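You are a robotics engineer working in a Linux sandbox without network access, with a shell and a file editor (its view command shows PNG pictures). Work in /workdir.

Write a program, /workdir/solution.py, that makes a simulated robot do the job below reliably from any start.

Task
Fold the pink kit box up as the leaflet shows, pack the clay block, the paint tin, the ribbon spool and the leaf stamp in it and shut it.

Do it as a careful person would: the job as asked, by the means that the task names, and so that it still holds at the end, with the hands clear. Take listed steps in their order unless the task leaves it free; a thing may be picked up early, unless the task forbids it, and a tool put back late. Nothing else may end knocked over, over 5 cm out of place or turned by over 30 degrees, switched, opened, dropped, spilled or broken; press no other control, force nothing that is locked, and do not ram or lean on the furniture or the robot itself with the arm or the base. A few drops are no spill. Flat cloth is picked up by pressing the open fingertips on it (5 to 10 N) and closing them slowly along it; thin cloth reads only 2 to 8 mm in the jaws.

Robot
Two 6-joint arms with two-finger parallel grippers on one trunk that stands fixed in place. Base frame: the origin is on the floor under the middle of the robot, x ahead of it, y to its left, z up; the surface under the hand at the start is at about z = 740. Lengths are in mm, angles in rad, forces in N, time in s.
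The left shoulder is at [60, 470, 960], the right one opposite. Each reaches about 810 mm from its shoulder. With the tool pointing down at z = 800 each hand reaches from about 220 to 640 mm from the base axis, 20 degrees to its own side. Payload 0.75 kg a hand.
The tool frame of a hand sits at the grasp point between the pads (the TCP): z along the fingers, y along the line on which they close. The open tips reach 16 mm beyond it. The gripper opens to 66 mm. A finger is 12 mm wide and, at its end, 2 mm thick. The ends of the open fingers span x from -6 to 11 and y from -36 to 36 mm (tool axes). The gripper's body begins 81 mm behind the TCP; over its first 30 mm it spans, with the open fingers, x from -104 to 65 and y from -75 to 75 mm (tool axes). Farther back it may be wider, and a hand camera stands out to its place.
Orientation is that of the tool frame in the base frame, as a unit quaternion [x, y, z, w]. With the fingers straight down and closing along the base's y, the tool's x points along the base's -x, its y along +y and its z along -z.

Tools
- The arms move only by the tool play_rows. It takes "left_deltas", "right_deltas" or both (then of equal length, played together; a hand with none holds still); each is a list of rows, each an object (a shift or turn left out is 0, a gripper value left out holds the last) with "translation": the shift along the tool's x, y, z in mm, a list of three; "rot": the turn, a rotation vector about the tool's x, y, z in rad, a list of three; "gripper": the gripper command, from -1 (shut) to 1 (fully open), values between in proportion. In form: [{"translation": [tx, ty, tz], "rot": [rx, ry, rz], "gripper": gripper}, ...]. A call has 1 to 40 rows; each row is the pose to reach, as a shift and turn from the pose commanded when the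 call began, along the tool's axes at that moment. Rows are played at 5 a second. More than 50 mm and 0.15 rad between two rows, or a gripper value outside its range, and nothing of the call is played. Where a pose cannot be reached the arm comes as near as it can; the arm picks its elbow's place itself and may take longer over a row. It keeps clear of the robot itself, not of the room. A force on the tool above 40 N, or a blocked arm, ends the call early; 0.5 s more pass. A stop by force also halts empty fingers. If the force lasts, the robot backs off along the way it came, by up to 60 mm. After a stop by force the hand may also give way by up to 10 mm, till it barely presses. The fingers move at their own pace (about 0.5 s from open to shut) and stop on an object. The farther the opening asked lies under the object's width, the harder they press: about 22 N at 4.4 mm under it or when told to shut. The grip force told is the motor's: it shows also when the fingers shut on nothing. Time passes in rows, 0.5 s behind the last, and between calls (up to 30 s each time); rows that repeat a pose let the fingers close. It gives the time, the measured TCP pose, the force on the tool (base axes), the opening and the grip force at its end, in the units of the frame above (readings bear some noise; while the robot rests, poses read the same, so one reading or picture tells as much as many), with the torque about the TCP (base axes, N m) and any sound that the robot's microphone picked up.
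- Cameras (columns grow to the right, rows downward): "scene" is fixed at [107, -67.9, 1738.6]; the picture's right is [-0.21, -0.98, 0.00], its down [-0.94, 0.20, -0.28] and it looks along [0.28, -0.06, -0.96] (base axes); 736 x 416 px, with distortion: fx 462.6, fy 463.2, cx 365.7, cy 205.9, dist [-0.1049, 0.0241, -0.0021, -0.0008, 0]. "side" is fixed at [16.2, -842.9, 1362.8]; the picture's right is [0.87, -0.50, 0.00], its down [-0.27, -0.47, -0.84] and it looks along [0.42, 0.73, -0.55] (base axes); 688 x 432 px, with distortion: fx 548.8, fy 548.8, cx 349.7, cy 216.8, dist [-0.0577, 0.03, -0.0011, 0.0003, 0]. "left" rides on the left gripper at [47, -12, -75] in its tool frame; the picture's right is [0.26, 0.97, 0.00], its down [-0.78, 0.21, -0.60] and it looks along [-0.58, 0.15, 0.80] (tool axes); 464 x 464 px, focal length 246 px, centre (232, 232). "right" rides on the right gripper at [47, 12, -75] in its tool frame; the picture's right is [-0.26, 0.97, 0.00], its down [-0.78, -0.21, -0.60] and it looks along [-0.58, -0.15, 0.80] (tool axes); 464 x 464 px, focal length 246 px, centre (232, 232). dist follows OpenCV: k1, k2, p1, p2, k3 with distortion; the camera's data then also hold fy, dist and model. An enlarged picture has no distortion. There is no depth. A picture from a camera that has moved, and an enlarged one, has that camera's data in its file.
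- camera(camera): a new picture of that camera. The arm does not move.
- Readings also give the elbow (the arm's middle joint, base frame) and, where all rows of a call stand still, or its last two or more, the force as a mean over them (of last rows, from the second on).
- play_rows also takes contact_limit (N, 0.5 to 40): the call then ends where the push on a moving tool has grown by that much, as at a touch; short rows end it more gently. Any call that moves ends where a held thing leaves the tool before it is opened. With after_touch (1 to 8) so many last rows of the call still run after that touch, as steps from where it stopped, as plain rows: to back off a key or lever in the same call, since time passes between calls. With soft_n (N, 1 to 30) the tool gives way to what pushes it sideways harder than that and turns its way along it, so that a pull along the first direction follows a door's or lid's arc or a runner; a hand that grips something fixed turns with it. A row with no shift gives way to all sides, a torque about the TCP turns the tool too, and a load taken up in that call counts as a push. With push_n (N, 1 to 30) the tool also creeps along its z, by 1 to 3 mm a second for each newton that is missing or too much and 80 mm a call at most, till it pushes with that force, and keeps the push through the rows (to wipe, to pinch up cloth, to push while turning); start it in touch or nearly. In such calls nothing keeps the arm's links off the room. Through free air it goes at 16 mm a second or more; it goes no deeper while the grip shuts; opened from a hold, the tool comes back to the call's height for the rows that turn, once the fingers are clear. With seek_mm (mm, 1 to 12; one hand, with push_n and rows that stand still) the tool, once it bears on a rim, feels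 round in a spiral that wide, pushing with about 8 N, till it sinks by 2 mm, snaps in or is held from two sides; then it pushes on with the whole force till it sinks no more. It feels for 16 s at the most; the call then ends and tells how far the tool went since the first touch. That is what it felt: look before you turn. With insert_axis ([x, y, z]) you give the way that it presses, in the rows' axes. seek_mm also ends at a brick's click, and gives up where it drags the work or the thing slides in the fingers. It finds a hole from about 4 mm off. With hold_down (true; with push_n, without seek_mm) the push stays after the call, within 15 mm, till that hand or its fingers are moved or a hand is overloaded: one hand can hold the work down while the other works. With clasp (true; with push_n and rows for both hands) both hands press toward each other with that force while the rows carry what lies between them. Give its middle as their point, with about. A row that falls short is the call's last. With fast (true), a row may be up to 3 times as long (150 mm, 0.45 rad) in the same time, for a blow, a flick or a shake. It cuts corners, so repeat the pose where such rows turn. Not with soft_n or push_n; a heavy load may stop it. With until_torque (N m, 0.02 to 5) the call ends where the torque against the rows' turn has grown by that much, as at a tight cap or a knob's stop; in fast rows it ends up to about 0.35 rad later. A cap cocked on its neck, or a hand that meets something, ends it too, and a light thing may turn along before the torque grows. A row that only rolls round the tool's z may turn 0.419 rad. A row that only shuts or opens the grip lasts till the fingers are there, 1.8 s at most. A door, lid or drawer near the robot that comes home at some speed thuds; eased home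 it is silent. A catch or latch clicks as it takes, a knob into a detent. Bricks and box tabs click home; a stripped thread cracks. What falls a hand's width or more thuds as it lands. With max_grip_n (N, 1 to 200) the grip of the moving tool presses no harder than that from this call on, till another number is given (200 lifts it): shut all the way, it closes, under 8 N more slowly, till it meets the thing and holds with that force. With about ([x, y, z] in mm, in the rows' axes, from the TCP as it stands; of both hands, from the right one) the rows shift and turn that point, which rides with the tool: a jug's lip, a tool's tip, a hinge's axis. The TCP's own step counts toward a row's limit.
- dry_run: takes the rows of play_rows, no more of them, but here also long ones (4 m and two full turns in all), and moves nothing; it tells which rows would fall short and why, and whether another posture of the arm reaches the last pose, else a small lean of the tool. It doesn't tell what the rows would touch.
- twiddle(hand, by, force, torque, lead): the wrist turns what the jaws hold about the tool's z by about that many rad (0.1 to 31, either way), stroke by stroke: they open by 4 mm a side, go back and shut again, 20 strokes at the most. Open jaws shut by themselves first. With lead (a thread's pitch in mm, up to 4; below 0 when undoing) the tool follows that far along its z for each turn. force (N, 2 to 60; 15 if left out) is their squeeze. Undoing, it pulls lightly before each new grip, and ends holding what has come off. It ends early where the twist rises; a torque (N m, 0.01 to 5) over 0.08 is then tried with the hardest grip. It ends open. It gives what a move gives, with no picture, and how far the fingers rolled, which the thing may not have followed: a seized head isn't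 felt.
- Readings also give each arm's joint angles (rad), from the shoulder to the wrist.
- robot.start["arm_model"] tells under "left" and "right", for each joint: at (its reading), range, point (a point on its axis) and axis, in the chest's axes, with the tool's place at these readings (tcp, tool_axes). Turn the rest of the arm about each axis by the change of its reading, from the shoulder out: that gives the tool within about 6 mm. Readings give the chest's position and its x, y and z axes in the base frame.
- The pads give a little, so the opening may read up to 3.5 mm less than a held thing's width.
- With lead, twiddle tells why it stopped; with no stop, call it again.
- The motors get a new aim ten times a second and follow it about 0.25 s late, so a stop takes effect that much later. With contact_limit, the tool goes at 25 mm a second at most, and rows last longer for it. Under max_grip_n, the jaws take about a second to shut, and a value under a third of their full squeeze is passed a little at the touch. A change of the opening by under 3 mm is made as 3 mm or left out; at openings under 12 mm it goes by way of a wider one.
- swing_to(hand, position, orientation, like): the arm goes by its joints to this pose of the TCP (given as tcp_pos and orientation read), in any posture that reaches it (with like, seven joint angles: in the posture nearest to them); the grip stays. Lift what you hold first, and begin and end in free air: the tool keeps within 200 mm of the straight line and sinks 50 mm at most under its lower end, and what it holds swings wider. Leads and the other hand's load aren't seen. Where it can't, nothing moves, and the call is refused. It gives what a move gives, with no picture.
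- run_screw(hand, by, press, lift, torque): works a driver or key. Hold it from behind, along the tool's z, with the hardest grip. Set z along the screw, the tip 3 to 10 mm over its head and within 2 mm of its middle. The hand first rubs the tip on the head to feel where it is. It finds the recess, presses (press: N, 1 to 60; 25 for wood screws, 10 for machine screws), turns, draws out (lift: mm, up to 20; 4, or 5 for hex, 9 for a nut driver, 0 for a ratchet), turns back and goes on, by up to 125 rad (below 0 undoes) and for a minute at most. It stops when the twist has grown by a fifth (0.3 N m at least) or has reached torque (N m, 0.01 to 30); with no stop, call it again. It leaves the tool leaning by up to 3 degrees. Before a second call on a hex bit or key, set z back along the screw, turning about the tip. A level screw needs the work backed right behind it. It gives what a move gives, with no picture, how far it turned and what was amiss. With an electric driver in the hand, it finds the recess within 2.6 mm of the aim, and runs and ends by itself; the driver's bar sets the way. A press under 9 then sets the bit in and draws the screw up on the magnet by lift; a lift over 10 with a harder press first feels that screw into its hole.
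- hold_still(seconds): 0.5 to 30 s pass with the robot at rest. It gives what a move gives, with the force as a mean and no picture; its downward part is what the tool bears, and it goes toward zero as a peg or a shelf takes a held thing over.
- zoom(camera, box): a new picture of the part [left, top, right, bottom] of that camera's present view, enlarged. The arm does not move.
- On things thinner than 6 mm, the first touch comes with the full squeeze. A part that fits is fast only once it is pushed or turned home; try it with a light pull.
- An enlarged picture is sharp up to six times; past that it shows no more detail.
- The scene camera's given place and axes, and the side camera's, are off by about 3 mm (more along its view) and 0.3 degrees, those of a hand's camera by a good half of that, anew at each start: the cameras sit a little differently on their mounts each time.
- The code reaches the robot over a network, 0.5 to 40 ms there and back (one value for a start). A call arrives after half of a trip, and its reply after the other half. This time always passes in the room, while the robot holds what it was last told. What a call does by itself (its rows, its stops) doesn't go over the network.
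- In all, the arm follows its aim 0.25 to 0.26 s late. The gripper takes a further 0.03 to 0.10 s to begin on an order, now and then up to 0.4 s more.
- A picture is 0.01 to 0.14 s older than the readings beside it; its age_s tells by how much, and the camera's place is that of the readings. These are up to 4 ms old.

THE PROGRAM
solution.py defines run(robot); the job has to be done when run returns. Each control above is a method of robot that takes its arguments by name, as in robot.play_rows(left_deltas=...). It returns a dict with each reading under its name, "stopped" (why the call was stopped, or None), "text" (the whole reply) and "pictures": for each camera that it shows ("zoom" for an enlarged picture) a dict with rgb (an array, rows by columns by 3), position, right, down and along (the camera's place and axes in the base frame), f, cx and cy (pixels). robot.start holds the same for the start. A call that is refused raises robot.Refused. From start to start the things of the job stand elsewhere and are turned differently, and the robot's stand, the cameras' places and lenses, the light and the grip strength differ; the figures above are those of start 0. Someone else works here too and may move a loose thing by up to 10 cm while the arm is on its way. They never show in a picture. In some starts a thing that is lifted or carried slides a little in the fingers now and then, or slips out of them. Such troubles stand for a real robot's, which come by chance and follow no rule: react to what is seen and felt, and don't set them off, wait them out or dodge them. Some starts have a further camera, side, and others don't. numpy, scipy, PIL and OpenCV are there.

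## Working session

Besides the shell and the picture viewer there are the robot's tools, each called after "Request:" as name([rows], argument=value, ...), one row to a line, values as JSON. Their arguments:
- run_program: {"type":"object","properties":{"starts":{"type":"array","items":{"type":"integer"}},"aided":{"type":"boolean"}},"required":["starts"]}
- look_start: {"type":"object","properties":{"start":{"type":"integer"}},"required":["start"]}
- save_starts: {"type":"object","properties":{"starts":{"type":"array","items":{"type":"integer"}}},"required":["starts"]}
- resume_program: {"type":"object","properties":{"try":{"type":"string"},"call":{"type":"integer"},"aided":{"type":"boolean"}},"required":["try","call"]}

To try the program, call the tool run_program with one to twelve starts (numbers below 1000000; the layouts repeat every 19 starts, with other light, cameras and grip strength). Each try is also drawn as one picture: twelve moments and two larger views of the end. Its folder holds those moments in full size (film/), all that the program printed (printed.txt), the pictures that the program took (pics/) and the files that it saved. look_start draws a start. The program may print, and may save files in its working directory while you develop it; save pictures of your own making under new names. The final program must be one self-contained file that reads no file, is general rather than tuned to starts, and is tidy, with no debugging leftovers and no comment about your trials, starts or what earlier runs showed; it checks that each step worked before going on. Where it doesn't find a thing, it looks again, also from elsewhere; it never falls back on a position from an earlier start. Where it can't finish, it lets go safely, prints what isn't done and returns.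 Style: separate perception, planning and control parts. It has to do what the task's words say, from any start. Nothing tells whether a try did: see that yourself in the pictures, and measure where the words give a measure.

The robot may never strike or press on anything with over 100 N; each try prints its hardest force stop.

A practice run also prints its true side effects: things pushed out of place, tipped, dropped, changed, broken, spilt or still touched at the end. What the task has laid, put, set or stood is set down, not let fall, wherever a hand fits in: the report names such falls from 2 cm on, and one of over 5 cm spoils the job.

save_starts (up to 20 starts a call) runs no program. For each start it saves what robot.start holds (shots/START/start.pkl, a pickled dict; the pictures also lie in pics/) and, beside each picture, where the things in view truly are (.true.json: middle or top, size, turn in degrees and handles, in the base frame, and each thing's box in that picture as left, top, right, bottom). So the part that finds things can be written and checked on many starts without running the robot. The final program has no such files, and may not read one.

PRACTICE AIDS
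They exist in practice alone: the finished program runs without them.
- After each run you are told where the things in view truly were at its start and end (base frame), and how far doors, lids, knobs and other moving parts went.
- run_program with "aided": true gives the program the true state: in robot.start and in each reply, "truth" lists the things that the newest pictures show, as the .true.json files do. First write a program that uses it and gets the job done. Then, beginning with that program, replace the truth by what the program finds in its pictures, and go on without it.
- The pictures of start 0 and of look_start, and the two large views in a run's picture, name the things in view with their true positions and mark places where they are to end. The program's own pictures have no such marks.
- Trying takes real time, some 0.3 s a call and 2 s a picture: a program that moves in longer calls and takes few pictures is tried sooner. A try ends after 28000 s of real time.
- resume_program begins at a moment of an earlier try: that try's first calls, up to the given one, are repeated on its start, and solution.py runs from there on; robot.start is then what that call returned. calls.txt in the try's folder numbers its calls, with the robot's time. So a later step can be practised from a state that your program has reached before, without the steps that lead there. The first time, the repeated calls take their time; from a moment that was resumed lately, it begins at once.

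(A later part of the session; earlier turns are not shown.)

View /workdir/runs/083_start133/film.png

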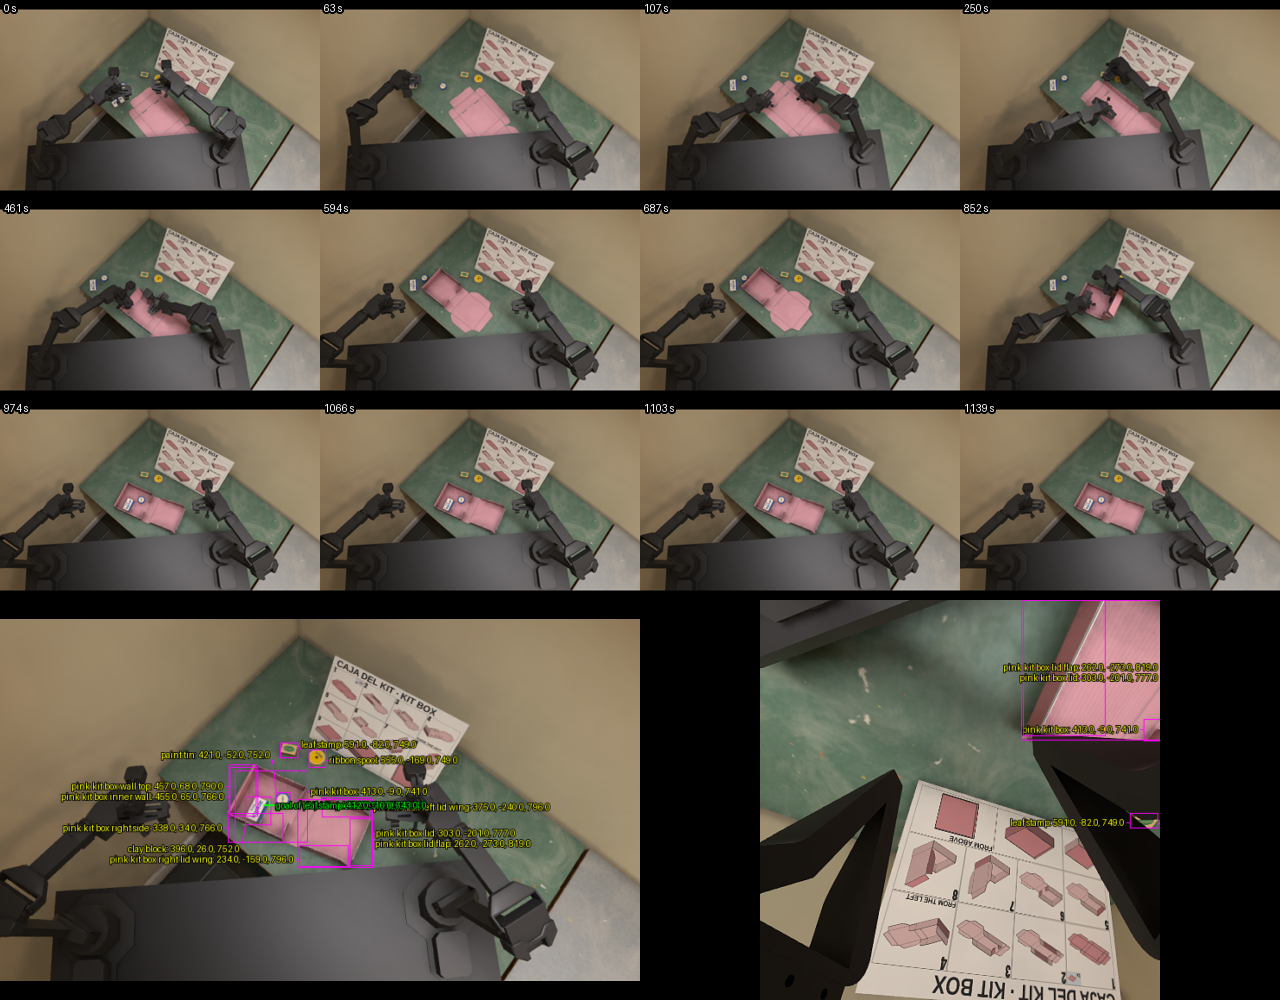

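```bash
cd /workdir && cp -r src old/src_083 && cp solution.py old/solution_083.py; wc -l src/*; cat src/6_job.py
```

```text
   323 src/1_geometry.py
   195 src/2_vision.py
   362 src/3_belief.py
   250 src/4_control.py
   824 src/5_planning.py
   446 src/6_job.py
  2400 total

# ========================================================================= the job

ATTEMPTS = 4
MOST_LAG, LID_LAG = 6, 9  # how far a hand may stay above its way while nothing is stuck: as a rule, and on the lid
ROLLED_WALL = 14  # the opening reads no more than this on the rolled front wall
GAP_SLACK = 6  # how far the opening may read from the width of a thing that is held
ROLLED = TRAY | {"top": 79, "inner": 100}
UNROLLED = [WALLS_UP | {"front": 49, "top": 50, "inner": 52}, WALLS_UP | {"front": 44, "top": 20, "inner": 8}]

# act() does a step once. outcomes are the folds that it may leave, the wanted ones first, and
# done() tells whether it is finished. The folds in `settles` are then known without looking.
Step = namedtuple("Step", "task act outcomes done attempts settles", defaults=(ATTEMPTS, {}))


class Job:
    def __init__(self, robot):
        self.scene = Scene()
        self.rig = Rig(robot, self.scene.belief)
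        self.arms = self.rig.arms
        self.taken = set()    # the things that were taken and not yet set down
        self.pressed = False  # whether the shut lid has been held down till its creases set

    @property
    def box(self):
        return self.scene.box

    def steps(self):
        """The leaflet's steps, with the packing before the last."""
        def fold(task, place, work, name, angles, least, **more):
            return Step(task, partial(self.fold, place, work), [{name: angle} for angle in angles],
                        lambda: self.box.angles[name] > least, **more)

        def ear(task, place, work, name, *angles):
            return fold(task, place, work, name, angles, angles[0] - 32, settles={name: angles[0]})

        return [
            fold("raising the right-hand wall", SIDES_PLACE, side_work("-"), "side-", (78, 8, 40), 60),
            fold("raising the left-hand wall", SIDES_PLACE, side_work("+"), "side+", (78, 8, 40), 60),
            ear("folding the right-hand front ear", SIDES_PLACE, front_ear_work("-"), "front ear-", 68),
            ear("folding the left-hand front ear", SIDES_PLACE, front_ear_work("+"), "front ear+", 68),
            fold("raising the front wall", FRONT_PLACE, front_work(), "front", (44, 8), 30),
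            Step("rolling the front wall over", self.lock_front, [ROLLED] + UNROLLED, self.tray_locked, 4, TRAY),
            ear("folding the right-hand back ear", FRONT_PLACE, back_ear_work("-"), "back ear-", 92, 30),
            ear("folding the left-hand back ear", BACK_PLACE, back_ear_work("+"), "back ear+", 92, 30),
            Step("raising the back wall", partial(self.fold, BACK_PLACE, back_wall_work()),
                 [{"back": BACK_REST, "lid": 0}, {"back": 10, "lid": 0}], lambda: self.lid_slope() > 15, 6),
            Step("laying the lid back", partial(self.fold, BACK_PLACE, flatten_work()),
                 [{"back": 0, "lid": 0}], lambda: self.lid_slope() < 5, settles={"back": 0, "lid": 0}),
            fold("folding the left-hand wing", BACK_PLACE, wing_work("+"), "wing+", (88, 8, 50), 83),
            fold("folding the right-hand wing", BACK_PLACE, wing_work("-"), "wing-", (88, 8, 50), 83),
            fold("folding the flap", BACK_PLACE, flap_work(), "flap", (76, 8, 45), 68),
            Step("lifting the lid", partial(self.fold, PACK_PLACE, lift_work()),
                 [{"back": LIFTED_REST, "lid": -2}], lambda: self.lid_slope() > 8),
            Step("packing the things", self.pack_next, [], lambda: not self.unpacked(), 14),
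            Step("shutting the lid", self.shut_lid,
                 [{"back": back, "lid": lid} for back, lid in ((88, 92), (85, 68), (80, 45), (45, 30), (BACK_REST, 0))],
                 lambda: self.lid_slope() > 166),
            Step("pressing the lid down", self.press_lid, [{"back": 88, "lid": 92}],
                 lambda: self.pressed and self.lid_slope() > 175),
        ]

    def begin(self):
        for hand in HANDS:
            self.rig.regain_track(hand)
        self.survey()
        self.calibrate()

    def carry_out(self, step):
        """Do a step, look whether it worked, and do it again if not."""
        for _ in range(step.attempts):
            if step.done():
                break
            unchanged = [{name: self.box.angles[name] for name in folds} for folds in step.outcomes[:1]]
            guesses = step.outcomes + unchanged
            try:
                step.act()
            except Trouble as trouble:
                print(f"{step.task}: {trouble}")
                guesses = unchanged + step.outcomes
                self.let_go()
            self.review(guesses)
        if not step.done():
            raise Trouble(f"{step.task} did not work")
        self.scene.belief.know(step.settles)

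    # ---- looking

    def survey(self, guesses=()):
        """With the hands out of the way, look at the whole table."""
        self.go_home(*HANDS)
        for _ in range(3):
            self.scene.belief.loosen("box", [3, 3, 1.5])
            if self.scene.take_in(self.rig.shoot("scene"), [{}, *guesses]):
                return
        raise Trouble("the box is not to be seen")

    def review(self, guesses):
        """See which of the guesses about the folds is right: first from close by, then from above."""
        near = [hand for hand in HANDS if not self.at_home(hand)]
        if near:
            self.scene.belief.loosen("box", [4, 4, 2])
            for name in self.standing_free():
                self.scene.belief.loosen(name, 5)
            self.scene.belief.choose([self.rig.shoot(hand) for hand in near], guesses or [{}])
        self.survey(guesses)

    def standing_free(self):
        """The creases that are bent and held by nothing else, so that handling the box may change them."""
        locked = list(TRAY) if self.tray_locked() else []
        return [name for name, angle in self.box.angles.items()
                if angle > 25 and name not in locked and "ear" not in name]

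    def sight(self, hand):
        """A hand takes a close look at the box, which has to lie where it was seen."""
        shot, belief = self.rig.shoot(hand), self.scene.belief
        fit = belief.observe(shot)
        if not (fit.good or fit.close) and misfit(belief.corrected(shot), self.box) > 10 * CLEARLY:
            raise Trouble(f"the {hand} hand does not see the box where it lay")

    def look_from(self, strokes):
        """The corrected shot from the best of these vantages, or None if none is free."""
        for plan in feasible(self.arms, strokes, None, self.room())[:1]:
            self.approach(plan.stroke)
            shot = self.rig.shoot(plan.stroke.hand)
            self.scene.belief.observe(shot)
            return self.scene.belief.corrected(shot)
        return None

    def calibrate(self):
        """Each hand looks at the blank from several sides, which shows the faults of its readings."""
        for hand in HANDS:
            points = [self.box.at(*spot) for spot in ((130, 0), (60, 60), (60, -60), (0, -90))]
            for facing in (-100, -35, 35, 100):
                self.look_from(vantages(hand, points, facing))
            self.survey()

    def search(self, names):
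        """The hands look over the table, part by part, till these things are found."""
        for hand, along, across in (("right", 280, 480), ("left", 480, 240), ("right", 100, 500),
                                    ("left", 450, 390), ("left", 300, 260), ("right", 0, 420)):
            if all(name in self.scene.things for name in names):
                return
            point = on_table(along, across)
            view = self.look_from([stroke for facing in range(-135, 136, 45)
                                   for stroke in vantages(hand, [point], facing)])
            if view:
                self.scene.note_things(view, point, 130)
            self.survey()
        if any(name not in self.scene.things for name in names):
            raise Trouble("the " + " or the ".join(names) + " is not to be found")

    # ---- moving the hands

    def room(self, without=None):
        return Room(np.vstack([self.scene.obstacles(without), standing(self.box.cloud())]))

    def travel(self, hand, goal, load=None):
        arm, other, room = self.arms[hand], self.arms[OTHER[hand]], self.room(without=load)
        if not arm.tracked:
            self.rig.regain_track(hand)
        target = arm.spheres([Row(arm.joints(goal.tip, goal.R), goal.gap, NO_FORCE)])
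        rows = apart(target, other.spheres([other.aim])) > 0 and route(arm, goal, room, other, bool(load))
        if not rows and goal is not HOME[hand]:
            self.go_home(other.hand)
            rows = route(arm, goal, room, other, bool(load))
        if not rows:
            raise NoRoom(f"the {hand} hand finds no free way")
        self.rig.play({hand: rows})

    def at_home(self, hand):
        return np.linalg.norm(self.arms[hand].goal.tip - HOME[hand].tip) < 25

    def go_home(self, *hands):
        """If one hand is in the other's way, it goes first."""
        for hand in hands[:-1]:
            with contextlib.suppress(NoRoom):
                self.go_home(hand)
        for hand in reversed(hands):
            if not self.at_home(hand):
                self.travel(hand, HOME[hand])

    def approach(self, *strokes):
        """Bring each hand to the start of its stroke."""
        goals = {stroke.hand: stroke.ways(self.box)[0] for stroke in strokes}
        for _ in range(2):
            for hand, goal in goals.items():
                now = self.arms[hand].goal
                if np.linalg.norm(now.tip - goal.tip) > 1 or np.abs(now.R - goal.R).max() > 0.02:
                    self.travel(hand, goal)

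    def press_down(self, paths):
        """Hands come down on the flat card, which shows how high they truly are."""
        self.rig.move(paths)
        for hand, (*_, down) in paths.items():
            arm = self.arms[hand]
            if abs(arm.tip[2] - down.tip[2]) < MOST_LAG + 2:
                self.scene.belief.touch(hand, arm.q, arm.tip[2] - down.tip[2])

    def let_go(self):
        """Both hands open a little and rise, the one that holds the work down last."""
        for arm in sorted(self.arms.values(), key=lambda arm: -arm.aim.push[2]):
            if not self.at_home(arm.hand):
                with contextlib.suppress(Trouble):
                    self.rig.lift_off(arm.hand, gap=np.clip(arm.gap + 12, 28, OPEN))

    # ---- moving the things

    def transfer(self, name, targets):
        """Take a thing and set it down on one of the targets, or on the way to one."""
        others = self.scene.obstacles(name)
        take, grip, target = plan_transfer(self.arms, self.scene.things[name], targets, self.box, others)
        thing, box = self.pick_up(name, take, grip), self.box
        try:
            self.travel(take.hand, putting_ways(target, grip)[0], load=name)
            if target.foot[2] > TABLE_Z:
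                self.sight(take.hand)
                target = target._replace(foot=self.box.at(*box.local(target.foot)))
        except Slipped:
            raise
        except Trouble as trouble:
            print(f"putting the {name} back: {trouble}")
            target = thing
            self.travel(take.hand, putting_ways(target, grip)[0], load=name)
        self.rig.move({take.hand: putting_ways(target, grip)})
        self.rig.move({take.hand: leaving_ways(target, grip)}, max_grip_n=200)
        self.scene.note(target)
        self.taken.discard(name)

    def pick_up(self, name, take, grip):
        """Gives the thing as it lay."""
        hand, arm, thing = take.hand, self.arms[take.hand], self.scene.things[name]
        self.travel(hand, take.ways(thing)[0])
        seen, likeness = find_again(self.scene.belief.corrected(self.rig.shoot(hand)), thing, 25)
        twist = 0 if thing.kind.round else (seen.yaw - thing.yaw + 90) % 180 - 90
        if likeness < 0.5 or abs(twist) > 12 or np.linalg.norm(seen.foot - thing.foot) > 18:
            raise Trouble(f"the {name} is not where it was seen")
        thing = seen._replace(yaw=thing.yaw + twist)
        self.scene.note(thing)
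        *_, down = ways = take.ways(thing)
        self.rig.stroke(hand, ways)
        if arm.tip[2] - down.tip[2] > MOST_LAG:
            raise Trouble(f"the fingers do not go down round the {name}")
        self.taken.add(name)
        self.rig.play({hand: [arm.aim._replace(gap=0)] * 4}, max_grip_n=thing.kind.grip)
        self.check_grip(hand, thing, grip)
        self.rig.move({hand: [down._replace(tip=down.tip + 30 * UP, gap=0, step=15)]})
        self.check_grip(hand, thing, grip)
        return thing

    def check_grip(self, hand, thing, grip):
        if abs(self.arms[hand].gap - grip_width(thing, grip)) > GAP_SLACK:
            raise Trouble(f"the {thing.name} is not in the grip")

    def unpacked(self):
        """The things that are not in the tray, or fell into it and have yet to be set down properly."""
        return [name for name in KINDS if name not in self.scene.packed or name in self.taken]

    def pack_next(self):
        name = self.unpacked()[0]
        self.search([name])
        goal = around(PACK_PLACE.box(self.scene.edge), self.box)[0]
        if not lies_at(self.box, goal, 20, 8):
            self.bring(PACK_PLACE, goal)
        try:
            self.transfer(name, packing_spots(self.scene.things[name], self.box, self.scene.obstacles(name)))
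        except NoRoom:
            if name not in self.scene.packed:
                raise
            print(f"The {name} stays where it fell in the tray, as no hand fits in there.")
            self.taken.discard(name)

    def clear_the_way(self, place, goal):
        """Set aside the things that lie where the box is going to be moved or folded, as far as a hand can."""
        self.search(list(KINDS))
        left_alone = []
        for _ in range(12):
            swept = swept_by(self.box, goal, place, self.scene.edge)
            things = [thing for name, thing in self.scene.loose.items()
                      if name not in left_alone and in_the_way(thing, self.box, swept)]
            if not things:
                return
            thing = min(things, key=lambda thing: thing.foot @ ACROSS)
            try:
                self.transfer(thing.name, parking_spots(thing, swept, self.scene.obstacles(thing.name)))
            except Trouble as trouble:
                print(f"setting the {thing.name} aside: {trouble}")
                if isinstance(trouble, NoRoom):
                    left_alone.append(thing.name)
                self.let_go()
            self.survey()
        raise Trouble("the things would not be got out of the way")

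    # ---- moving the box

    def bring(self, place, goal):
        for _ in range(4):
            self.clear_the_way(place, goal)
            if self.tray_locked():
                self.tow(goal)
            else:
                self.slide(goal)
            self.survey()
            if lies_at(self.box, goal, 10, 4):
                return
        raise Trouble("the box would not be moved into place")

    def slide(self, goal):
        """Both hands press on the flat card and slide it."""
        strokes = plan_slide(self.arms, self.box, goal, self.room())
        self.approach(*strokes)
        self.sight("left")
        paths = {stroke.hand: stroke.ways(self.box) for stroke in strokes}
        self.press_down({hand: ways[:3] for hand, ways in paths.items()})
        self.scene.belief.expect(goal, 20)
        self.rig.move(dragged({hand: ways[2:] for hand, ways in paths.items()}))
        self.rig.lift_off(*HANDS)

    def tow(self, goal):
        """One hand takes the tray by its front wall and draws it along."""
        strokes = [towing(stroke, goal) for stroke in variants(wall_grip_ways, (20, 0, 40, -20, 55, -40))]
        stroke = best(feasible(self.arms, strokes, self.box, Room(self.scene.obstacles())))
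        self.approach(stroke)
        self.sight(stroke.hand)
        ways = [way._replace(step=min(way.step, 20)) for way in stroke.ways(self.box)]
        self.scene.belief.expect(goal, 8)
        self.rig.move({stroke.hand: ways})
        self.rig.lift_off(stroke.hand, gap=34)

    # ---- folding

    def get_ready(self, place, work):
        """Bring the box to where there is room for some work, and the hands over it. Gives their strokes."""
        pair, goals = None, around(place.box(self.scene.edge), self.box)
        if lies_at(self.box, goals[0], 22, 8):
            self.clear_the_way(place, self.box)
            with contextlib.suppress(NoRoom):
                pair = pair_up(self.arms, work, self.box, self.scene.obstacles())
        if not pair:
            self.bring(place, plan_place(self.arms, work, goals, self.scene.fixtures()))
            pair = pair_up(self.arms, work, self.box, self.scene.obstacles())
        self.approach(*reversed(pair))
        self.sight(pair[0].hand)
        return pair

    def fold(self, place, work):
        """One hand holds the card down while the other makes its stroke."""
        stroke, hold = self.get_ready(place, work)
        self.press_down({hold.hand: hold.ways(self.box)})
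        self.rig.stroke(stroke.hand, stroke.ways(self.box), hold.hand, self.scene.shows)
        self.rig.lift_off(hold.hand)

    def tray_locked(self):
        return self.rig.clicks > 0

    def lock_front(self):
        """Roll the front wall over the ears; once it is rolled, press its tabs home."""
        if min(self.box.angles[name] for name in ("front", "side+", "side-")) > 78:
            self.seat_tabs()
            return
        roll, prop = self.get_ready(FRONT_PLACE, roll_work())
        self.sight(prop.hand)
        ways, propping = roll.ways(self.box), prop.ways(self.box)
        for prop_part, roll_part in (("down", "raise"), ("in", "catch"), ("out", "roll")):
            self.rig.move({prop.hand: part_of(propping, prop_part)})
            self.rig.stroke(roll.hand, part_of(ways, roll_part), prop.hand)
        for _ in range(3):
            if self.arms[roll.hand].gap > ROLLED_WALL:
                self.rig.stroke(roll.hand, part_of(ways, "squeeze"), prop.hand)
        self.rig.stroke(roll.hand, part_of(ways, "release"), prop.hand)
        self.rig.lift_off(roll.hand, gap=30)
        self.rig.lift_off(prop.hand, gap=54)
        if self.tray_locked():
            self.seat_tabs()

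    def seat_tabs(self):
        """Pinch the rolled wall's foot till both tabs have clicked, and press it down from the top."""
        self.scene.belief.know(ROLLED)
        self.survey()
        for u, alongs in ((87, (30, 0, -30)), (85, (-40, -20, 0)), (89, (40, 20, 0))):
            if self.rig.clicks < 2:
                self.work_alone(variants(pinch_ways, alongs), self.box.cloud())
            self.work_alone(variants(seat_ways, alongs, (0, 12, -12, 24, -24), u=u), self.box.cloud())
            if self.rig.clicks > 1:
                return

    def work_alone(self, strokes, card):
        """One hand makes the best of these strokes."""
        stroke = best(feasible(self.arms, strokes, self.box, Room(self.scene.obstacles(), card)))
        self.approach(stroke)
        self.sight(stroke.hand)
        self.rig.stroke(stroke.hand, stroke.ways(self.box))

    def lid_slope(self):
        return self.box.angles["back"] + self.box.angles["lid"]

    def shut_lid(self):
        """One hand pushes the lid over, while the other holds the tray and guides the flap into it."""
        push, guide = self.get_ready(PACK_PLACE, shut_work())
        self.sight(guide.hand)
        pushing, guiding = push.ways(self.box), guide.ways(self.box)
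        self.rig.stroke(guide.hand, part_of(guiding, "down", "out"))
        self.rig.stroke(push.hand, part_of(pushing, "over"))
        for _ in range(3):
            if self.lid_follows(push.hand, part_of(pushing, "near")):
                self.rig.stroke(guide.hand, part_of(guiding, "scoop"))
                if self.lid_follows(push.hand, part_of(pushing, "in")):
                    self.rig.stroke(guide.hand, part_of(guiding, "away"))
                    self.rig.stroke(push.hand, part_of(pushing, "press"))
                    self.pressed = True
                    return
            self.rig.stroke(push.hand, part_of(pushing, "near")[:1])
            self.rig.stroke(guide.hand, part_of(guiding, "out"))
        self.rig.lift_off(push.hand)
        self.rig.stroke(guide.hand, part_of(guiding, "away"))
        raise Trouble("the lid does not go down")

    def lid_follows(self, hand, ways):
        """Push the lid down way by way, but stop where it is stuck."""
        for way in ways:
            self.rig.stroke(hand, [way])
            if self.arms[hand].tip[2] - way.tip[2] > LID_LAG:
                return False
        return True

    def press_lid(self):
        stroke = best(feasible(self.arms, lid_pushes(pressing_ways), self.box, Room(self.scene.obstacles())))
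        self.approach(stroke)
        self.rig.stroke(stroke.hand, stroke.ways(self.box))
        self.pressed = True


def run(robot):
    job = Job(robot)
    steps_left = job.steps()
    try:
        job.begin()
        while steps_left:
            job.carry_out(steps_left[0])
            del steps_left[0]
        print("The box is folded, packed and shut.")
    except Trouble as trouble:
        print(f"Stopped: {trouble}. Not done: {', '.join(step.task for step in steps_left)}.")
        job.let_go()
        with contextlib.suppress(Trouble):
            job.go_home(*HANDS)
```

```bash
cd /workdir && cat src/2_vision.py src/3_belief.py
```

```text
# ====================================================================== perception


class View:
    """A picture with its camera, and the pixels sorted into pink card and green table."""

    def __init__(self, picture):
        self.rgb = picture["rgb"]
        self.origin = np.array(picture["position"], float)
        self.axes = np.column_stack([picture["right"], picture["down"], picture["along"]])
        self.focal = np.array([picture["f"], picture.get("fy") or picture["f"]])
        self.centre = np.array([picture["cx"], picture["cy"]])
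        self.dist = np.zeros(5) if picture.get("dist") is None else np.array(picture["dist"], float)
        self.smooth = cv2.GaussianBlur(self.rgb.astype(np.float32), (0, 0), 0.9)
        red, green, blue = np.moveaxis(np.log(self.smooth + 3), 2, 0)
        magenta, bright = red + blue - 2 * green, self.smooth.max(2)
        self.pink = (magenta > 0.17) & (red - green > 0.2) & (bright > 50)
        self.green = (magenta < -0.14) & (red - green < 0.06) & (blue - green < -0.05) & (bright > 30)
        if self.green.any():
            self.pink &= blue - green > np.median((blue - green)[self.green]) - 0.02

    def hide(self, points):
        """Count the pixels of a convex body neither as card nor as table."""
        covered = np.zeros(self.pink.shape, np.uint8)
        cv2.fillConvexPoly(covered, cv2.convexHull(np.round(self.project(points)).astype(np.int32)), 1)
        self.pink, self.green = self.pink & (covered == 0), self.green & (covered == 0)

    def shifted(self, pivot, error):
        """The same picture with its camera moved by an error: a shift, and a turn about the pivot."""
        view, R = copy.copy(self), spin(error[3:])
        view.origin, view.axes = pivot + error[:3] + R @ (self.origin - pivot), R @ self.axes
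        return view

    def project(self, points):
        d = (np.asarray(points) - self.origin) @ self.axes
        xy = d[..., :2] / np.maximum(d[..., 2:], 1.0)
        if self.dist.any():
            k1, k2, p1, p2, k3 = self.dist
            x, y = xy[..., 0], xy[..., 1]
            r2 = np.minimum(x * x + y * y, 1.2)
            g = 1 + r2 * (k1 + r2 * (k2 + r2 * k3))
            xy = np.stack([x * g + 2 * p1 * x * y + p2 * (r2 + 2 * x * x),
                           y * g + p1 * (r2 + 2 * y * y) + 2 * p2 * x * y], -1)
        return self.centre + self.focal * xy

    def depth(self, points):
        return (np.asarray(points) - self.origin) @ self.axes[:, 2]

    def sample(self, layer, points, outside=0):
        """The values of an image layer at points of the room."""
        pixel = np.floor(self.project(points)).astype(int)
        size = np.array(layer.shape[1::-1])
        seen = np.all((pixel >= 0) & (pixel < size), -1) & (self.depth(points) > 10)
        pixel = np.clip(pixel, 0, size - 1)
        values = layer[pixel[..., 1], pixel[..., 0]]
        values[~seen] = outside
        return values

    def card_edges(self):
        """Pixels where pink card ends over the table, and the normals there."""
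        red = self.smooth[..., 0] - self.smooth[..., 1]
        kernel = np.ones((7, 7), np.uint8)
        level = red - (cv2.dilate(red, kernel) + cv2.erode(red, kernel)) / 2
        near = ((ndimage.distance_transform_edt(~self.pink) < 2.5)
                & (ndimage.distance_transform_edt(~self.green) < 5))
        points = []
        for step in ((0, 1), (1, 0)):
            here = level[:level.shape[0] - step[0], :level.shape[1] - step[1]]
            there = level[step[0]:, step[1]:]
            crossing = (here * there < 0) & (np.abs(here - there) > 3) & near[step[0]:, step[1]:]
            part = here[crossing] / (here[crossing] - there[crossing])
            points.append(np.argwhere(crossing) + part[:, None] * step)
        points = np.vstack(points)
        index = tuple(np.round(points).astype(int).T)
        slope = np.stack([cv2.Sobel(red, -1, 1, 0, ksize=5)[index], cv2.Sobel(red, -1, 0, 1, ksize=5)[index]], 1)
        return points[:, ::-1] + 0.5, -slope / (np.linalg.norm(slope, axis=1, keepdims=True) + 1e-6)


# ---- the box in a picture

def rim_samples(outline, spacing=2.0):
    """Points along a panel's outline, with the directions out of the panel."""
    following = np.roll(outline, -1, 0)
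    sense = np.sign(np.sum(outline[:, 0] * following[:, 1] - outline[:, 1] * following[:, 0]))
    points, normals = [], []
    for a, b in zip(outline, following):
        count = max(1, int(np.linalg.norm(b - a) / spacing))
        points += [a + (b - a) * (i + 0.5) / count for i in range(count)]
        normals += [sense * unit([b[1] - a[1], a[0] - b[0]])] * count
    return np.c_[points, np.zeros(len(points))], np.c_[normals, np.zeros(len(points))]


SLOTS = [np.array([(83, 29.5 * s), (87.5, 29.5 * s), (87.5, 66 * s), (83, 66 * s)]) for s in (1, -1)]
RIMS = {name: [rim_samples(panel.outline)] for name, panel in PANELS.items()}
RIMS["base"] += [(points, -normals) for points, normals in map(rim_samples, SLOTS)]


def shown_faces(view, box):
    """For each panel: its frame, and the height in the card of the face that the camera sees."""
    return {name: (R, t, CARD if (view.origin - t) @ R[:, 2] > CARD / 2 else 0.0)
            for name, (R, t) in box.frames().items()}


def silhouette(view, box):
    mask = np.zeros(view.pink.shape, np.uint8)
    for name, (R, t, face) in shown_faces(view, box).items():
        loops = [(points + face * UP) @ R.T + t for points, _ in RIMS[name]]
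        loops = [np.clip(view.project(points[view.depth(points) > 15]), -5000, 5000) for points in loops]
        corners = [np.round((loop - 0.5) * 16).astype(np.int32) for loop in loops if len(loop) > 2]
        cv2.fillPoly(mask, corners, 1, shift=4)
    return mask


def misfit(view, box):
    """The area in square mm that shows table well inside this box's outline, or card well outside it."""
    card, scale = silhouette(view, box), (view.origin[2] - TABLE_Z) / view.focal[0]
    kernel = np.ones((2 * max(round(1.2 / scale), 1) + 1,) * 2, np.uint8)
    return scale ** 2 * (view.green[cv2.erode(card, kernel) > 0].sum() + view.pink[cv2.dilate(card, kernel) == 0].sum())


def contour(view, box):
    """The rim points that make up the box's outline: {panel: (points, tangents)} on the flat blank."""
    mask, found = silhouette(view, box), {}
    size = np.array(mask.shape[::-1])
    for name, (R, t, face) in shown_faces(view, box).items():
        flat, normals = map(np.vstack, zip(*RIMS[name]))
        flat, tangents = flat + face * UP, np.cross(UP, normals) * (1 if face else -1)
        points = flat @ R.T + t
        pixels, outward = edge_in_picture(view, points, tangents @ R.T)
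        probe = np.floor(pixels + 2.5 * outward).astype(int)
        keep = np.all((probe > -40) & (probe < size + 40), 1) & (view.depth(points) > 30)
        probe = np.clip(probe, 0, size - 1)
        keep &= mask[probe[:, 1], probe[:, 0]] == 0
        if keep.any():
            found[name] = (flat[keep], tangents[keep])
    return found


def edge_in_picture(view, points, tangents):
    pixels = view.project(points)
    along = view.project(points + 0.5 * tangents) - pixels
    along /= np.linalg.norm(along, axis=1, keepdims=True) + 1e-9
    return pixels, along[:, ::-1] * [-1, 1]


class Fit(namedtuple("Fit", "values information matched share surprise")):
    @property
    def good(self):
        return self.matched > 80 and self.share > 0.55 and self.surprise < 10

    @property
    def close(self):
        return self.share > 0.75


def fit_outline(view, place, prior, scales=(14, 9, 5, 3, 2, 1.2, 0.9, 0.9)):
    """Bring the box's outline onto the card's edges in the picture.

    place(values) gives the box and the camera's view for a vector of unknowns, which start
    at zero with the covariance `prior`. Gives the values, the information that the picture
    holds on them, the number of matched edge pixels, their share of all, and how many
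    standard deviations the values lie from zero.
    """
    edges, edge_normals = view.card_edges()
    values, sigma = np.zeros(len(prior)), np.sqrt(np.diag(prior))
    stiffness = np.linalg.inv(prior)

    def rim(values, outline):
        box, seen = place(values)
        frames = box.frames()
        return edge_in_picture(seen, np.vstack([p @ frames[n][0].T + frames[n][1] for n, (p, _) in outline.items()]),
                               np.vstack([d @ frames[n][0].T for n, (_, d) in outline.items()]))

    for scale in scales:
        box, seen = place(values)
        outline = contour(seen, box)
        if not outline or len(edges) < 20:
            return Fit(values * 0, stiffness * 0, 0, 0.0, 0.0)
        pixels, normals = rim(values, outline)
        slopes = np.stack([np.sum((rim(values + step, outline)[0] - pixels) * normals, 1) / step.sum()
                           for step in np.diag(sigma * 0.02)], 1)
        tree = cKDTree(np.c_[pixels, normals * (2 * scale + 3)])
        distance, nearest = tree.query(np.c_[edges, edge_normals * (2 * scale + 3)])
        offset, A = np.sum((edges - pixels[nearest]) * normals[nearest], 1), slopes[nearest]
        close, change = distance < 4 * scale + 4, np.zeros(len(values))
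        for _ in range(4):
            miss = offset - A @ change
            weight = close / (1 + (miss / scale) ** 2) ** 2 / 12
            information = A.T @ (A * weight[:, None])
            change = np.linalg.solve(information + stiffness, A.T @ (weight * offset) - stiffness @ values)
        values = values + change
    matched = int(np.sum(close & (np.abs(miss) < 1.3)))
    return Fit(values, information, matched, matched / len(edges), np.sqrt(values @ stiffness @ values))



def table_grid(middle, reach, spacing, z):
    """A square of points at the level z; rows run along x and columns along y."""
    offsets = np.arange(-round(reach / spacing), round(reach / spacing) + 1) * spacing
    return np.stack(np.meshgrid(middle[0] + offsets, middle[1] + offsets, [z], indexing="ij"), -1)[:, :, 0]


TABLE_MIDDLE = on_table(250, 380)


def find_box(view, box, twist):
    """Search the whole table for a box that is folded like this one, and turned from it by `twist` at most."""
    spacing, half = 4.0, 95
    grid = table_grid(TABLE_MIDDLE, 620, spacing, TABLE_Z)
    evidence = view.sample(view.pink.astype(np.float32) - view.green, grid)
    best = (-np.inf, box)
    for yaw in box.yaw + np.arange(-twist, twist, 4):
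        shape = np.zeros((2 * half + 1,) * 2, np.float32)
        for outline in box.moved(box.x, box.y, yaw).outlines().values():
            shadow = view.origin + (outline - view.origin) * (TABLE_Z - view.origin[2]) / (outline - view.origin)[:, 2:]
            cv2.fillPoly(shape, [np.round((shadow - box.origin)[:, 1::-1] / spacing + half).astype(np.int32)], 1.0)
        _, score, _, (column, row) = cv2.minMaxLoc(cv2.matchTemplate(evidence, shape, cv2.TM_CCORR))
        if score > best[0]:
            best = (score, box.moved(*grid[row + half, column + half, :2], yaw))
    return best[1]


# ---- the things and the leaflet in a picture

PINK = (2.37, 1.52, 1.9)  # the card's colour as a multiple of the table's
LIKE = 0.75               # the likeness from which a thing counts as found
SHADOW_WIDTH = 18


def balanced(view):
    """The picture's colours as multiples of the table's nearby, with the pink card made to look like table."""
    if view.green.sum() + view.pink.sum() < 2000:
        raise Trouble("a picture shows neither the table nor the box")
    colours = view.smooth / np.median(np.vstack([view.smooth[view.green], view.smooth[view.pink] / PINK]), 0)
    width = SHADOW_WIDTH * view.focal[0] / (view.origin[2] - TABLE_Z)
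    light, share = (cv2.GaussianBlur(np.float32(layer), (0, 0), width)
                    for layer in (colours.mean(2) * view.green, view.green))
    colours *= ((share + 0.02) / (light + 0.02))[..., None]
    colours[view.pink] = 1.0
    colours[colours.max(2) < 0.8] = 0.8
    return colours.astype(np.float32)


def standing_out(colours):
    """A balanced picture with all that is brighter than the table, or of another hue, made white."""
    logs = np.log(colours)
    level = logs.mean(2, keepdims=True)
    difference = np.linalg.norm(logs - level, axis=2, keepdims=True) + np.maximum(level, 0)
    return np.float32(1 + np.interp(difference, (0.2, 0.45), (0, 1)) * (np.array(WHITE) - 1))


def hues(colours):
    """A balanced picture without its brightness, in which dark stripes count as much as bright faces."""
    logs = np.log(np.maximum(colours, 0.3))
    return np.float32(logs - logs.mean(2, keepdims=True))


def drawing(thing, spacing, slant):
    """A thing's top, with a strip of table around it. A fallen thing's sides, seen at a slant, are drawn too."""
    grid = table_grid((0, 0), thing.radius + (14 if thing.fallen else 1 if thing.kind.round else 4), spacing, 0.0)
    picture = np.ones(grid.shape, np.float32)
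    depths = np.linspace(0, thing.kind.size[2], 4) if thing.fallen else [0]
    for (shape, length, width, offset, colour), depth in itertools.product(thing.kind.patches, depths):
        local = (grid - depth * slant) @ turn(UP, thing.yaw)
        x, y = np.abs(local[..., 0]), np.abs(local[..., 1] - offset)
        outside = (np.maximum(x - length / 2, y - width / 2) if shape == "box"
                   else (np.hypot(x / length, y / width) - 0.5) * width)
        cover = np.clip(0.5 - outside / max(spacing, 2), 0, 1)[..., None]
        picture += cover * (colour - picture)
    return picture


def find_thing(view, thing, reach, vacant=None):
    """The best likeness of a thing within reach of its place, and how like it is.

    vacant(points) tells where it can lie.
    """
    colours = standing_out(balanced(view)) if thing.fallen else balanced(view)
    top, yaws = thing.foot[2] + thing.kind.size[2], np.arange(0, 180 if thing.fallen else 360, 12)
    for spacing in (3.0, 1.0):
        grid = table_grid(thing.foot, reach + max(thing.kind.size) + 6 * bool(thing.fallen), spacing, top)
        top_view, found = view.sample(colours, grid, outside=1.0), []
        top_hues, free = hues(top_view), vacant(grid) if vacant else np.ones(grid.shape[:2])
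        for yaw in [0] if thing.kind.round else yaws:
            pattern = drawing(thing._replace(yaw=yaw), spacing, (view.origin - thing.foot) / (view.origin[2] - top))
            middles = (slice(len(pattern) // 2, -(len(pattern) // 2)),) * 2
            scores = cv2.matchTemplate(top_view, pattern, cv2.TM_CCOEFF_NORMED)
            gain = cv2.matchTemplate(top_view, pattern, cv2.TM_CCOEFF) / (pattern.var((0, 1)).sum() * len(pattern) ** 2)
            scores *= np.clip(gain / 0.45, 0, 1) * free[middles]
            hue_scores = cv2.matchTemplate(top_hues, hues(pattern), cv2.TM_CCOEFF_NORMED)
            _, merit, _, (column, row) = cv2.minMaxLoc(scores * (1 + hue_scores))
            found.append((merit, scores[row, column], yaw, *grid[middles][row, column, :2]))
        _, score, yaw, *middle = max(found)
        thing, reach, yaws = thing._replace(foot=np.r_[middle, thing.foot[2]], yaw=yaw), 0, yaw + np.arange(-10, 11, 2)
    return thing, score


def find_again(view, thing, reach):
    """A thing near its place: the right way up if it looks so, and else as it was last seen to lie."""
    seen, likeness = find_thing(view, thing._replace(fallen=0), reach)
    return find_thing(view, thing, reach) if thing.fallen and likeness < LIKE else (seen, likeness)


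def find_edge(view):
    """How far across the table its left edge lies."""
    acrosses = np.arange(60.0, 300.0, 2.0)
    grid = np.array([[on_table(along, across) for along in np.arange(240, WALL - 20, 4.0)] for across in acrosses])
    table = view.sample(view.green | view.pink, grid).mean(1)
    return acrosses[np.argmin(np.cumsum(table - table.max() / 3))]


def brink(edge):
    """Points that stand for the drop beside the table."""
    return np.array([on_table(along, across, 2) for along in np.arange(0, WALL, 6)
                     for across in edge + 3 - np.arange(0, 60, 8)])


def find_leaflet(view, edge):
    """Points on the leaflet, which leans back from its foot line; none where it is not seen."""
    grid = table_grid(TABLE_MIDDLE, 520, 4.0, TABLE_Z)
    colours = view.sample(balanced(view), grid)
    paper = (colours.min(2) > 1.35) & (grid @ ALONG < WALL - 40) & (grid @ ACROSS > edge + 200)
    labels, count = ndimage.label(ndimage.binary_opening(ndimage.binary_fill_holes(paper), iterations=2))
    sizes = np.bincount(labels.ravel(), minlength=2)
    if count == 0 or sizes[1:].max() < 1000:
        return NOTHING
    shadow = grid[labels == 1 + sizes[1:].argmax()]
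    backs = [turn(UP, angle) @ ACROSS for angle in np.arange(-30, 30.5, 0.5)]
    back = max(backs, key=lambda way: np.sum(shadow @ way < np.min(shadow @ way) + 16))
    foot = shadow[shadow @ back < np.min(shadow @ back) + 16]
    side = np.cross(UP, back)
    corner = TABLE_Z * UP + np.min(foot @ back) * back + np.max(foot @ side) * side
    rise = np.cos(LEAFLET_LEAN) * UP + np.sin(LEAFLET_LEAN) * back
    return np.array([corner - a * side + b * rise for a in range(-6, 430, 12) for b in range(0, 301, 12)])


# ---- what all pictures so far have shown

CLEARLY = 60  # a difference in misfit that is more than noise


def hand_error(hand, q, faults):
    """How a hand truly stands against its reading: a shift, and a turn about the TCP.

    The faults are the joints' zero offsets, the sag of shoulder and elbow, and a fixed shift and turn.
    """
    read = forward(hand, q)
    sag = -faults[6:8] * read.jacobian[2, 1:3] / 500
    true = forward(hand, q + faults[:6] + np.r_[0, sag, 0, 0, 0])
    return np.r_[true.tcp - read.tcp, rotvec(true.R @ read.R.T)] + faults[8:]


class Belief:
    """One Gaussian over the arms' faults, the cameras' mounts, and the box's place and folds."""

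    ARM = np.r_[np.radians([1.3, 0.6, 0.6, 4, 1.5, 4, 0.4, 0.4]), 3, 3, 3, np.radians([0.4] * 3)]
    HAND_MOUNT = np.r_[1.8, 1.8, 1.8, np.radians([0.2] * 3)]
    SCENE_MOUNT = np.r_[3, 3, 6, np.radians([0.3] * 3)]
    NOISE = {"scene": np.r_[0.5, 0.5, 0.5, np.radians([0.02] * 3)],
             **dict.fromkeys(HANDS, np.r_[0.8, 0.8, 0.8, np.radians([0.15] * 3)])}
    TOUCH_NOISE = 0.8

    def __init__(self):
        spreads = {"left": self.ARM, "right": self.ARM, "left camera": self.HAND_MOUNT,
                   "right camera": self.HAND_MOUNT, "scene camera": self.SCENE_MOUNT,
                   "box": np.ones(3), **{name: [0.2] for name in PANELS}}
        ends = np.cumsum([len(spread) for spread in spreads.values()])
        self.index = {key: np.arange(end - len(spread), end) for (key, spread), end in zip(spreads.items(), ends)}
        self.mean = np.zeros(ends[-1])
        self.cov = np.diag(np.concatenate(list(spreads.values())) ** 2)

    def reset(self, key, value, spread):
        index = self.index[key]
        self.mean[index] = value
        self.cov[index], self.cov[:, index] = 0.0, 0.0
        self.cov[index, index] = np.square(spread)

    def expect(self, box, spread):
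        self.reset("box", [box.x, box.y, box.yaw], [spread, spread, spread / 3])

    def know(self, folds):
        """Take these folds as given; the box's place was fitted to others, and is the less certain."""
        for name, angle in folds.items():
            self.reset(name, angle, 0.4)
            self.loosen("box", [1.5, 1.5, 0.3])

    def loosen(self, key, spread):
        self.cov[self.index[key], self.index[key]] += np.square(spread)

    def spread(self, key):
        return np.sqrt(self.cov[self.index[key], self.index[key]])

    @property
    def box(self):
        return Box(*self.mean[self.index["box"]], {name: self.mean[self.index[name][0]] for name in PANELS})

    def hand_error(self, hand, q):
        return hand_error(hand, q, self.mean[self.index[hand]])

    def camera_error(self, camera, q, state):
        mount = state[self.index[camera + " camera"]]
        if camera not in HANDS:
            return mount
        return hand_error(camera, q, state[self.index[camera]]) + (mount.reshape(2, 3) @ forward(camera, q).R.T).ravel()

    def corrected(self, shot):
        return shot.view.shifted(shot.pivot, self.camera_error(shot.camera, shot.q, self.mean))

    def observe(self, shot):
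        """Learn from the box's outline in a picture, if that fits. Gives the fit."""
        loose = [name for name in PANELS if self.spread(name)[0] > 0.5]
        index = np.concatenate([self.index[key] for key in ["box"] + loose])

        def unknowns(state):
            return np.r_[self.camera_error(shot.camera, shot.q, state), state[index]]

        expected, angles = unknowns(self.mean), self.box.angles
        H = np.column_stack([(unknowns(self.mean + step) - expected) / 1e-4 for step in np.eye(len(self.mean)) * 1e-4])
        prior = H @ self.cov @ H.T + np.diag(np.r_[self.NOISE[shot.camera], [0.01] * 3, [0.7] * len(loose)] ** 2)

        def place(values):
            values = expected + values
            return Box(*values[6:9], angles | dict(zip(loose, values[9:]))), shot.view.shifted(shot.pivot, values[:6])

        fit = fit_outline(shot.view, place, prior)
        if fit.good:
            gain = self.cov @ H.T @ np.linalg.inv(prior)
            self.mean += gain @ fit.values
            self.cov -= gain @ (prior - np.linalg.inv(np.linalg.inv(prior) + fit.information)) @ gain.T
        return fit

    def touch(self, hand, q, height):
        """Learn from fingertips that bear on the card while they are thought to be so high above it."""
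        def level(state):
            return hand_error(hand, q, state[self.index[hand]])[2]

        H = np.array([(level(self.mean + step) - level(self.mean)) / 1e-4 for step in np.eye(len(self.mean)) * 1e-4])
        gain = self.cov @ H / (H @ self.cov @ H + self.TOUCH_NOISE ** 2)
        self.mean -= gain * height
        self.cov -= np.outer(gain, H @ self.cov)

    def choose(self, shots, guesses, most_twist=0):
        """Go on with the first guess about the folds, or with one that explains the pictures clearly better.

        Given the most by which the box may have turned, it is also searched for anew unless it fits closely.
        Says whether it fitted in all the pictures.
        """
        trials = []
        for twist in sorted({0, most_twist}):
            for folds in guesses:
                trial = copy.deepcopy(self)
                for name, angle in folds.items():
                    trial.reset(name, angle, 12)
                if twist:
                    trial.expect(find_box(trial.corrected(shots[0]), trial.box, twist), 8)
                fits = [trial.observe(shot) for shot in shots]
                cost = sum(misfit(trial.corrected(shot), trial.box) for shot in shots)
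                trials.append((cost + CLEARLY * bool(trials), fits, trial))
            _, fits, chosen = min(trials, key=lambda entry: entry[0])
            if all(fit.good and fit.close for fit in fits):
                break
        self.mean, self.cov = chosen.mean, chosen.cov
        return all(fit.good for fit in fits)


Shot = namedtuple("Shot", "camera view q pivot")  # a view, with the joints and TCP as read if it is a hand's


class Scene:
    """What is known of the table: its edge, the box, the four things and the leaflet."""

    def __init__(self):
        self.belief, self.edge, self.leaflet = Belief(), None, NOTHING
        self.loose, self.packed = {}, {}  # the things outside the tray, and those in it in the box's axes
        self.most_twist = 180             # how far the box may be turned from how it was last seen

    @property
    def box(self):
        return self.belief.box

    @property
    def things(self):
        box = self.box
        return self.loose | {name: thing._replace(foot=box.at(*thing.foot), yaw=thing.yaw + box.yaw)
                             for name, thing in self.packed.items()}

    def forget(self, name):
        self.loose.pop(name, None)
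        self.packed.pop(name, None)

    def note(self, thing):
        box = self.box
        self.forget(thing.name)
        if box.angles["inner"] > 80 and box.room_left(thing) > 0:
            self.packed[thing.name] = thing._replace(foot=box.local(thing.foot), yaw=thing.yaw - box.yaw)
        else:
            self.loose[thing.name] = thing

    def fixtures(self):
        return np.vstack([self.leaflet, brink(self.edge)]) if self.edge else self.leaflet

    def obstacles(self, without=None):
        return np.vstack([self.fixtures()] + [thing.cloud() for name, thing in self.things.items() if name != without])

    def take_in(self, shot, guesses):
        """Learn from a picture of the whole table. Says whether the box was found."""
        if not self.belief.choose([shot], guesses, self.most_twist):
            return False
        view, self.most_twist = self.belief.corrected(shot), 60
        self.edge = self.edge or find_edge(view)
        if not len(self.leaflet):
            self.leaflet = find_leaflet(view, self.edge)
        self.note_things(view, TABLE_MIDDLE, 400)
        return True

    def note_things(self, view, middle, reach):
        """Find each thing where it was, or else within reach of a point. One that is hidden keeps its place."""
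        lost = [name for name in KINDS if name not in self.things]
        for name, thing in self.things.items():
            if name in self.packed and self.box.angles["back"] + self.box.angles["lid"] > 60:
                continue
            seen, likeness = find_again(view, thing, 9)
            if likeness > LIKE:
                self.note(seen)
                continue
            lost.append(name)
            if view.sample(view.pink | view.green, thing.cloud()).mean() > 0.7:
                self.forget(name)
        middle = np.r_[middle[:2], TABLE_Z]
        found = self.look_for([Thing(name, middle) for name in lost], view, reach)
        self.look_for([Thing(name, middle, fallen=fallen) for name in lost if name not in found
                       for fallen in range(1, len(ways_to_lie(KINDS[name])))], view, reach)

    def look_for(self, things, view, reach):
        """Note the best likeness of each thing within reach, if that is a good one. Gives the names of those."""
        finds, noted = [find_thing(view, thing, reach, partial(self.vacant, thing.name)) for thing in things], []
        for seen, likeness in sorted(finds, key=lambda find: -find[1]):
            if likeness > LIKE and seen.name not in noted and self.vacant(seen.name, seen.foot):
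                self.note(seen._replace(foot=np.r_[seen.foot[:2], self.box.floor(seen.foot)]))
                noted.append(seen.name)
        return noted

    def vacant(self, name, points):
        """Which of these points are on the table, and not taken by any thing but this one."""
        others = np.reshape([thing.foot for thing in self.things.values() if thing.name != name], (-1, 3))
        return (points @ ALONG > -20) & (points @ ACROSS > self.edge - 4) & (gaps_to(others, points) > 30)

    def shows(self, shot, folds):
        """Whether a picture shows these creases bent about so far, rather than lying as they did."""
        view, box = self.belief.corrected(shot), self.box

        def least(parts):
            return min(misfit(view, box.bent({name: box.angles[name] + part * (angle - box.angles[name])
                                              for name, angle in folds.items()})) for part in parts)

        return least((0.6, 0.8, 1.0, 1.2)) < least((0.0, 0.15, 0.3)) + CLEARLY
```

```bash
cd /workdir && tail -100 runs/083_start133/calls.txt | cut -c1-170 | head -50; ls runs/083_start133/pics | tail -60 | tr '\n' ' '; cat sheet.py; cat tmp/ov.py
```

```text
338 865.5 s play_rows
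339 865.5 s camera
340 873.1 s play_rows
341 873.1 s camera
342 874.8 s play_rows
343 876.0 s play_rows
344 878.5 s play_rows
345 879.7 s play_rows
346 882.1 s play_rows
347 882.1 s camera
348 884.2 s play_rows
349 886.5 s play_rows
350 886.6 s camera
351 893.5 s play_rows
352 893.5 s camera
353 898.9 s play_rows
354 898.9 s camera
355 900.3 s play_rows
356 901.5 s play_rows
357 904.3 s play_rows
358 905.5 s play_rows
359 908.3 s play_rows
360 908.3 s camera
361 910.4 s play_rows
362 913.0 s play_rows
363 913.0 s camera
364 916.1 s play_rows
365 916.2 s camera
366 927.3 s play_rows
367 927.3 s camera
368 928.9 s play_rows
369 928.9 s camera
370 935.1 s play_rows
371 935.1 s camera
372 946.5 s play_rows
373 946.5 s camera
374 948.0 s play_rows
375 948.0 s camera
376 954.2 s play_rows
377 954.2 s camera
378 965.8 s play_rows
379 965.9 s camera
380 967.3 s play_rows
381 967.3 s camera
382 973.7 s play_rows
383 973.7 s camera
384 984.4 s play_rows
385 984.4 s camera
386 985.9 s play_rows
387 985.9 s camera
417_right.json 417_right.png 419_right.json 419_right.png 421_scene.json 421_scene.png 423_right.json 423_right.png 425_right.json 425_right.png 427_scene.json 427_scene.png 429_right.json 429_right.png 431_right.json 431_right.png 433_scene.json 433_scene.png 435_right.json 435_right.png 437_right.json 437_right.png 439_scene.json 439_scene.png 441_right.json 441_right.png 443_right.json 443_right.png 445_scene.json 445_scene.png 447_right.json 447_right.png 449_right.json 449_right.png 451_scene.json 451_scene.png 453_right.json 453_right.png 455_right.json 455_right.png 457_scene.json 457_scene.png 459_right.json 459_right.png 461_right.json 461_right.png 463_scene.json 463_scene.png 465_right.json 465_right.png 467_right.json 467_right.png 469_scene.json 469_scene.png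 471_right.json 471_right.png 473_right.json 473_right.png 475_scene.json 475_scene.png import sys,glob,os
from PIL import Image, ImageDraw
run=sorted(glob.glob('runs/*'+(sys.argv[1] if sys.argv[1]!='-' else '')+'*'))[-1] if not os.path.isdir(sys.argv[1]) else sys.argv[1]
fs=[f for f in sorted(glob.glob(run+'/pics/*.png')) if not os.path.basename(f).startswith('000')]
sel=eval('fs'+sys.argv[2]) if len(sys.argv)>2 else fs
H=int(sys.argv[3]) if len(sys.argv)>3 else 380
ims=[]
for f in sel:
    im=Image.open(f).convert('RGB'); im=im.resize((im.width*H//im.height,H)); ImageDraw.Draw(im).text((3,3),os.path.basename(f)[:-4],fill='yellow'); ims.append(im)
rows=[[]]
for im in ims:
    if sum(i.width for i in rows[-1])+im.width>1560: rows.append([])
    rows[-1].append(im)
W=Image.new('RGB',(max(sum(i.width for i in r) for r in rows),H*len(rows)))
for k,r in enumerate(rows):
    x=0
    for im in r: W.paste(im,(x,k*H)); x+=im.width
W.save('tmp/a.png'); print(run,len(fs))
import os,json; os.chdir('/tmp')
exec(open('/workdir/dev.py').read())
from PIL import Image
def view_of(path):
    d=json.load(open(path+'.json')); d=dict(d); d['rgb']=np.array(Image.open(path+'.png').convert('RGB')); return View(d)
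def pic_of(D):
    calls=[int(l.split()[0]) for l in open(D+'calls.txt') if l.split()[3:4]==['camera']]
    return dict(zip(calls,sorted(f[:-4] for f in glob.glob(D+'pics/*.png') if not os.path.basename(f).startswith('000'))))
```

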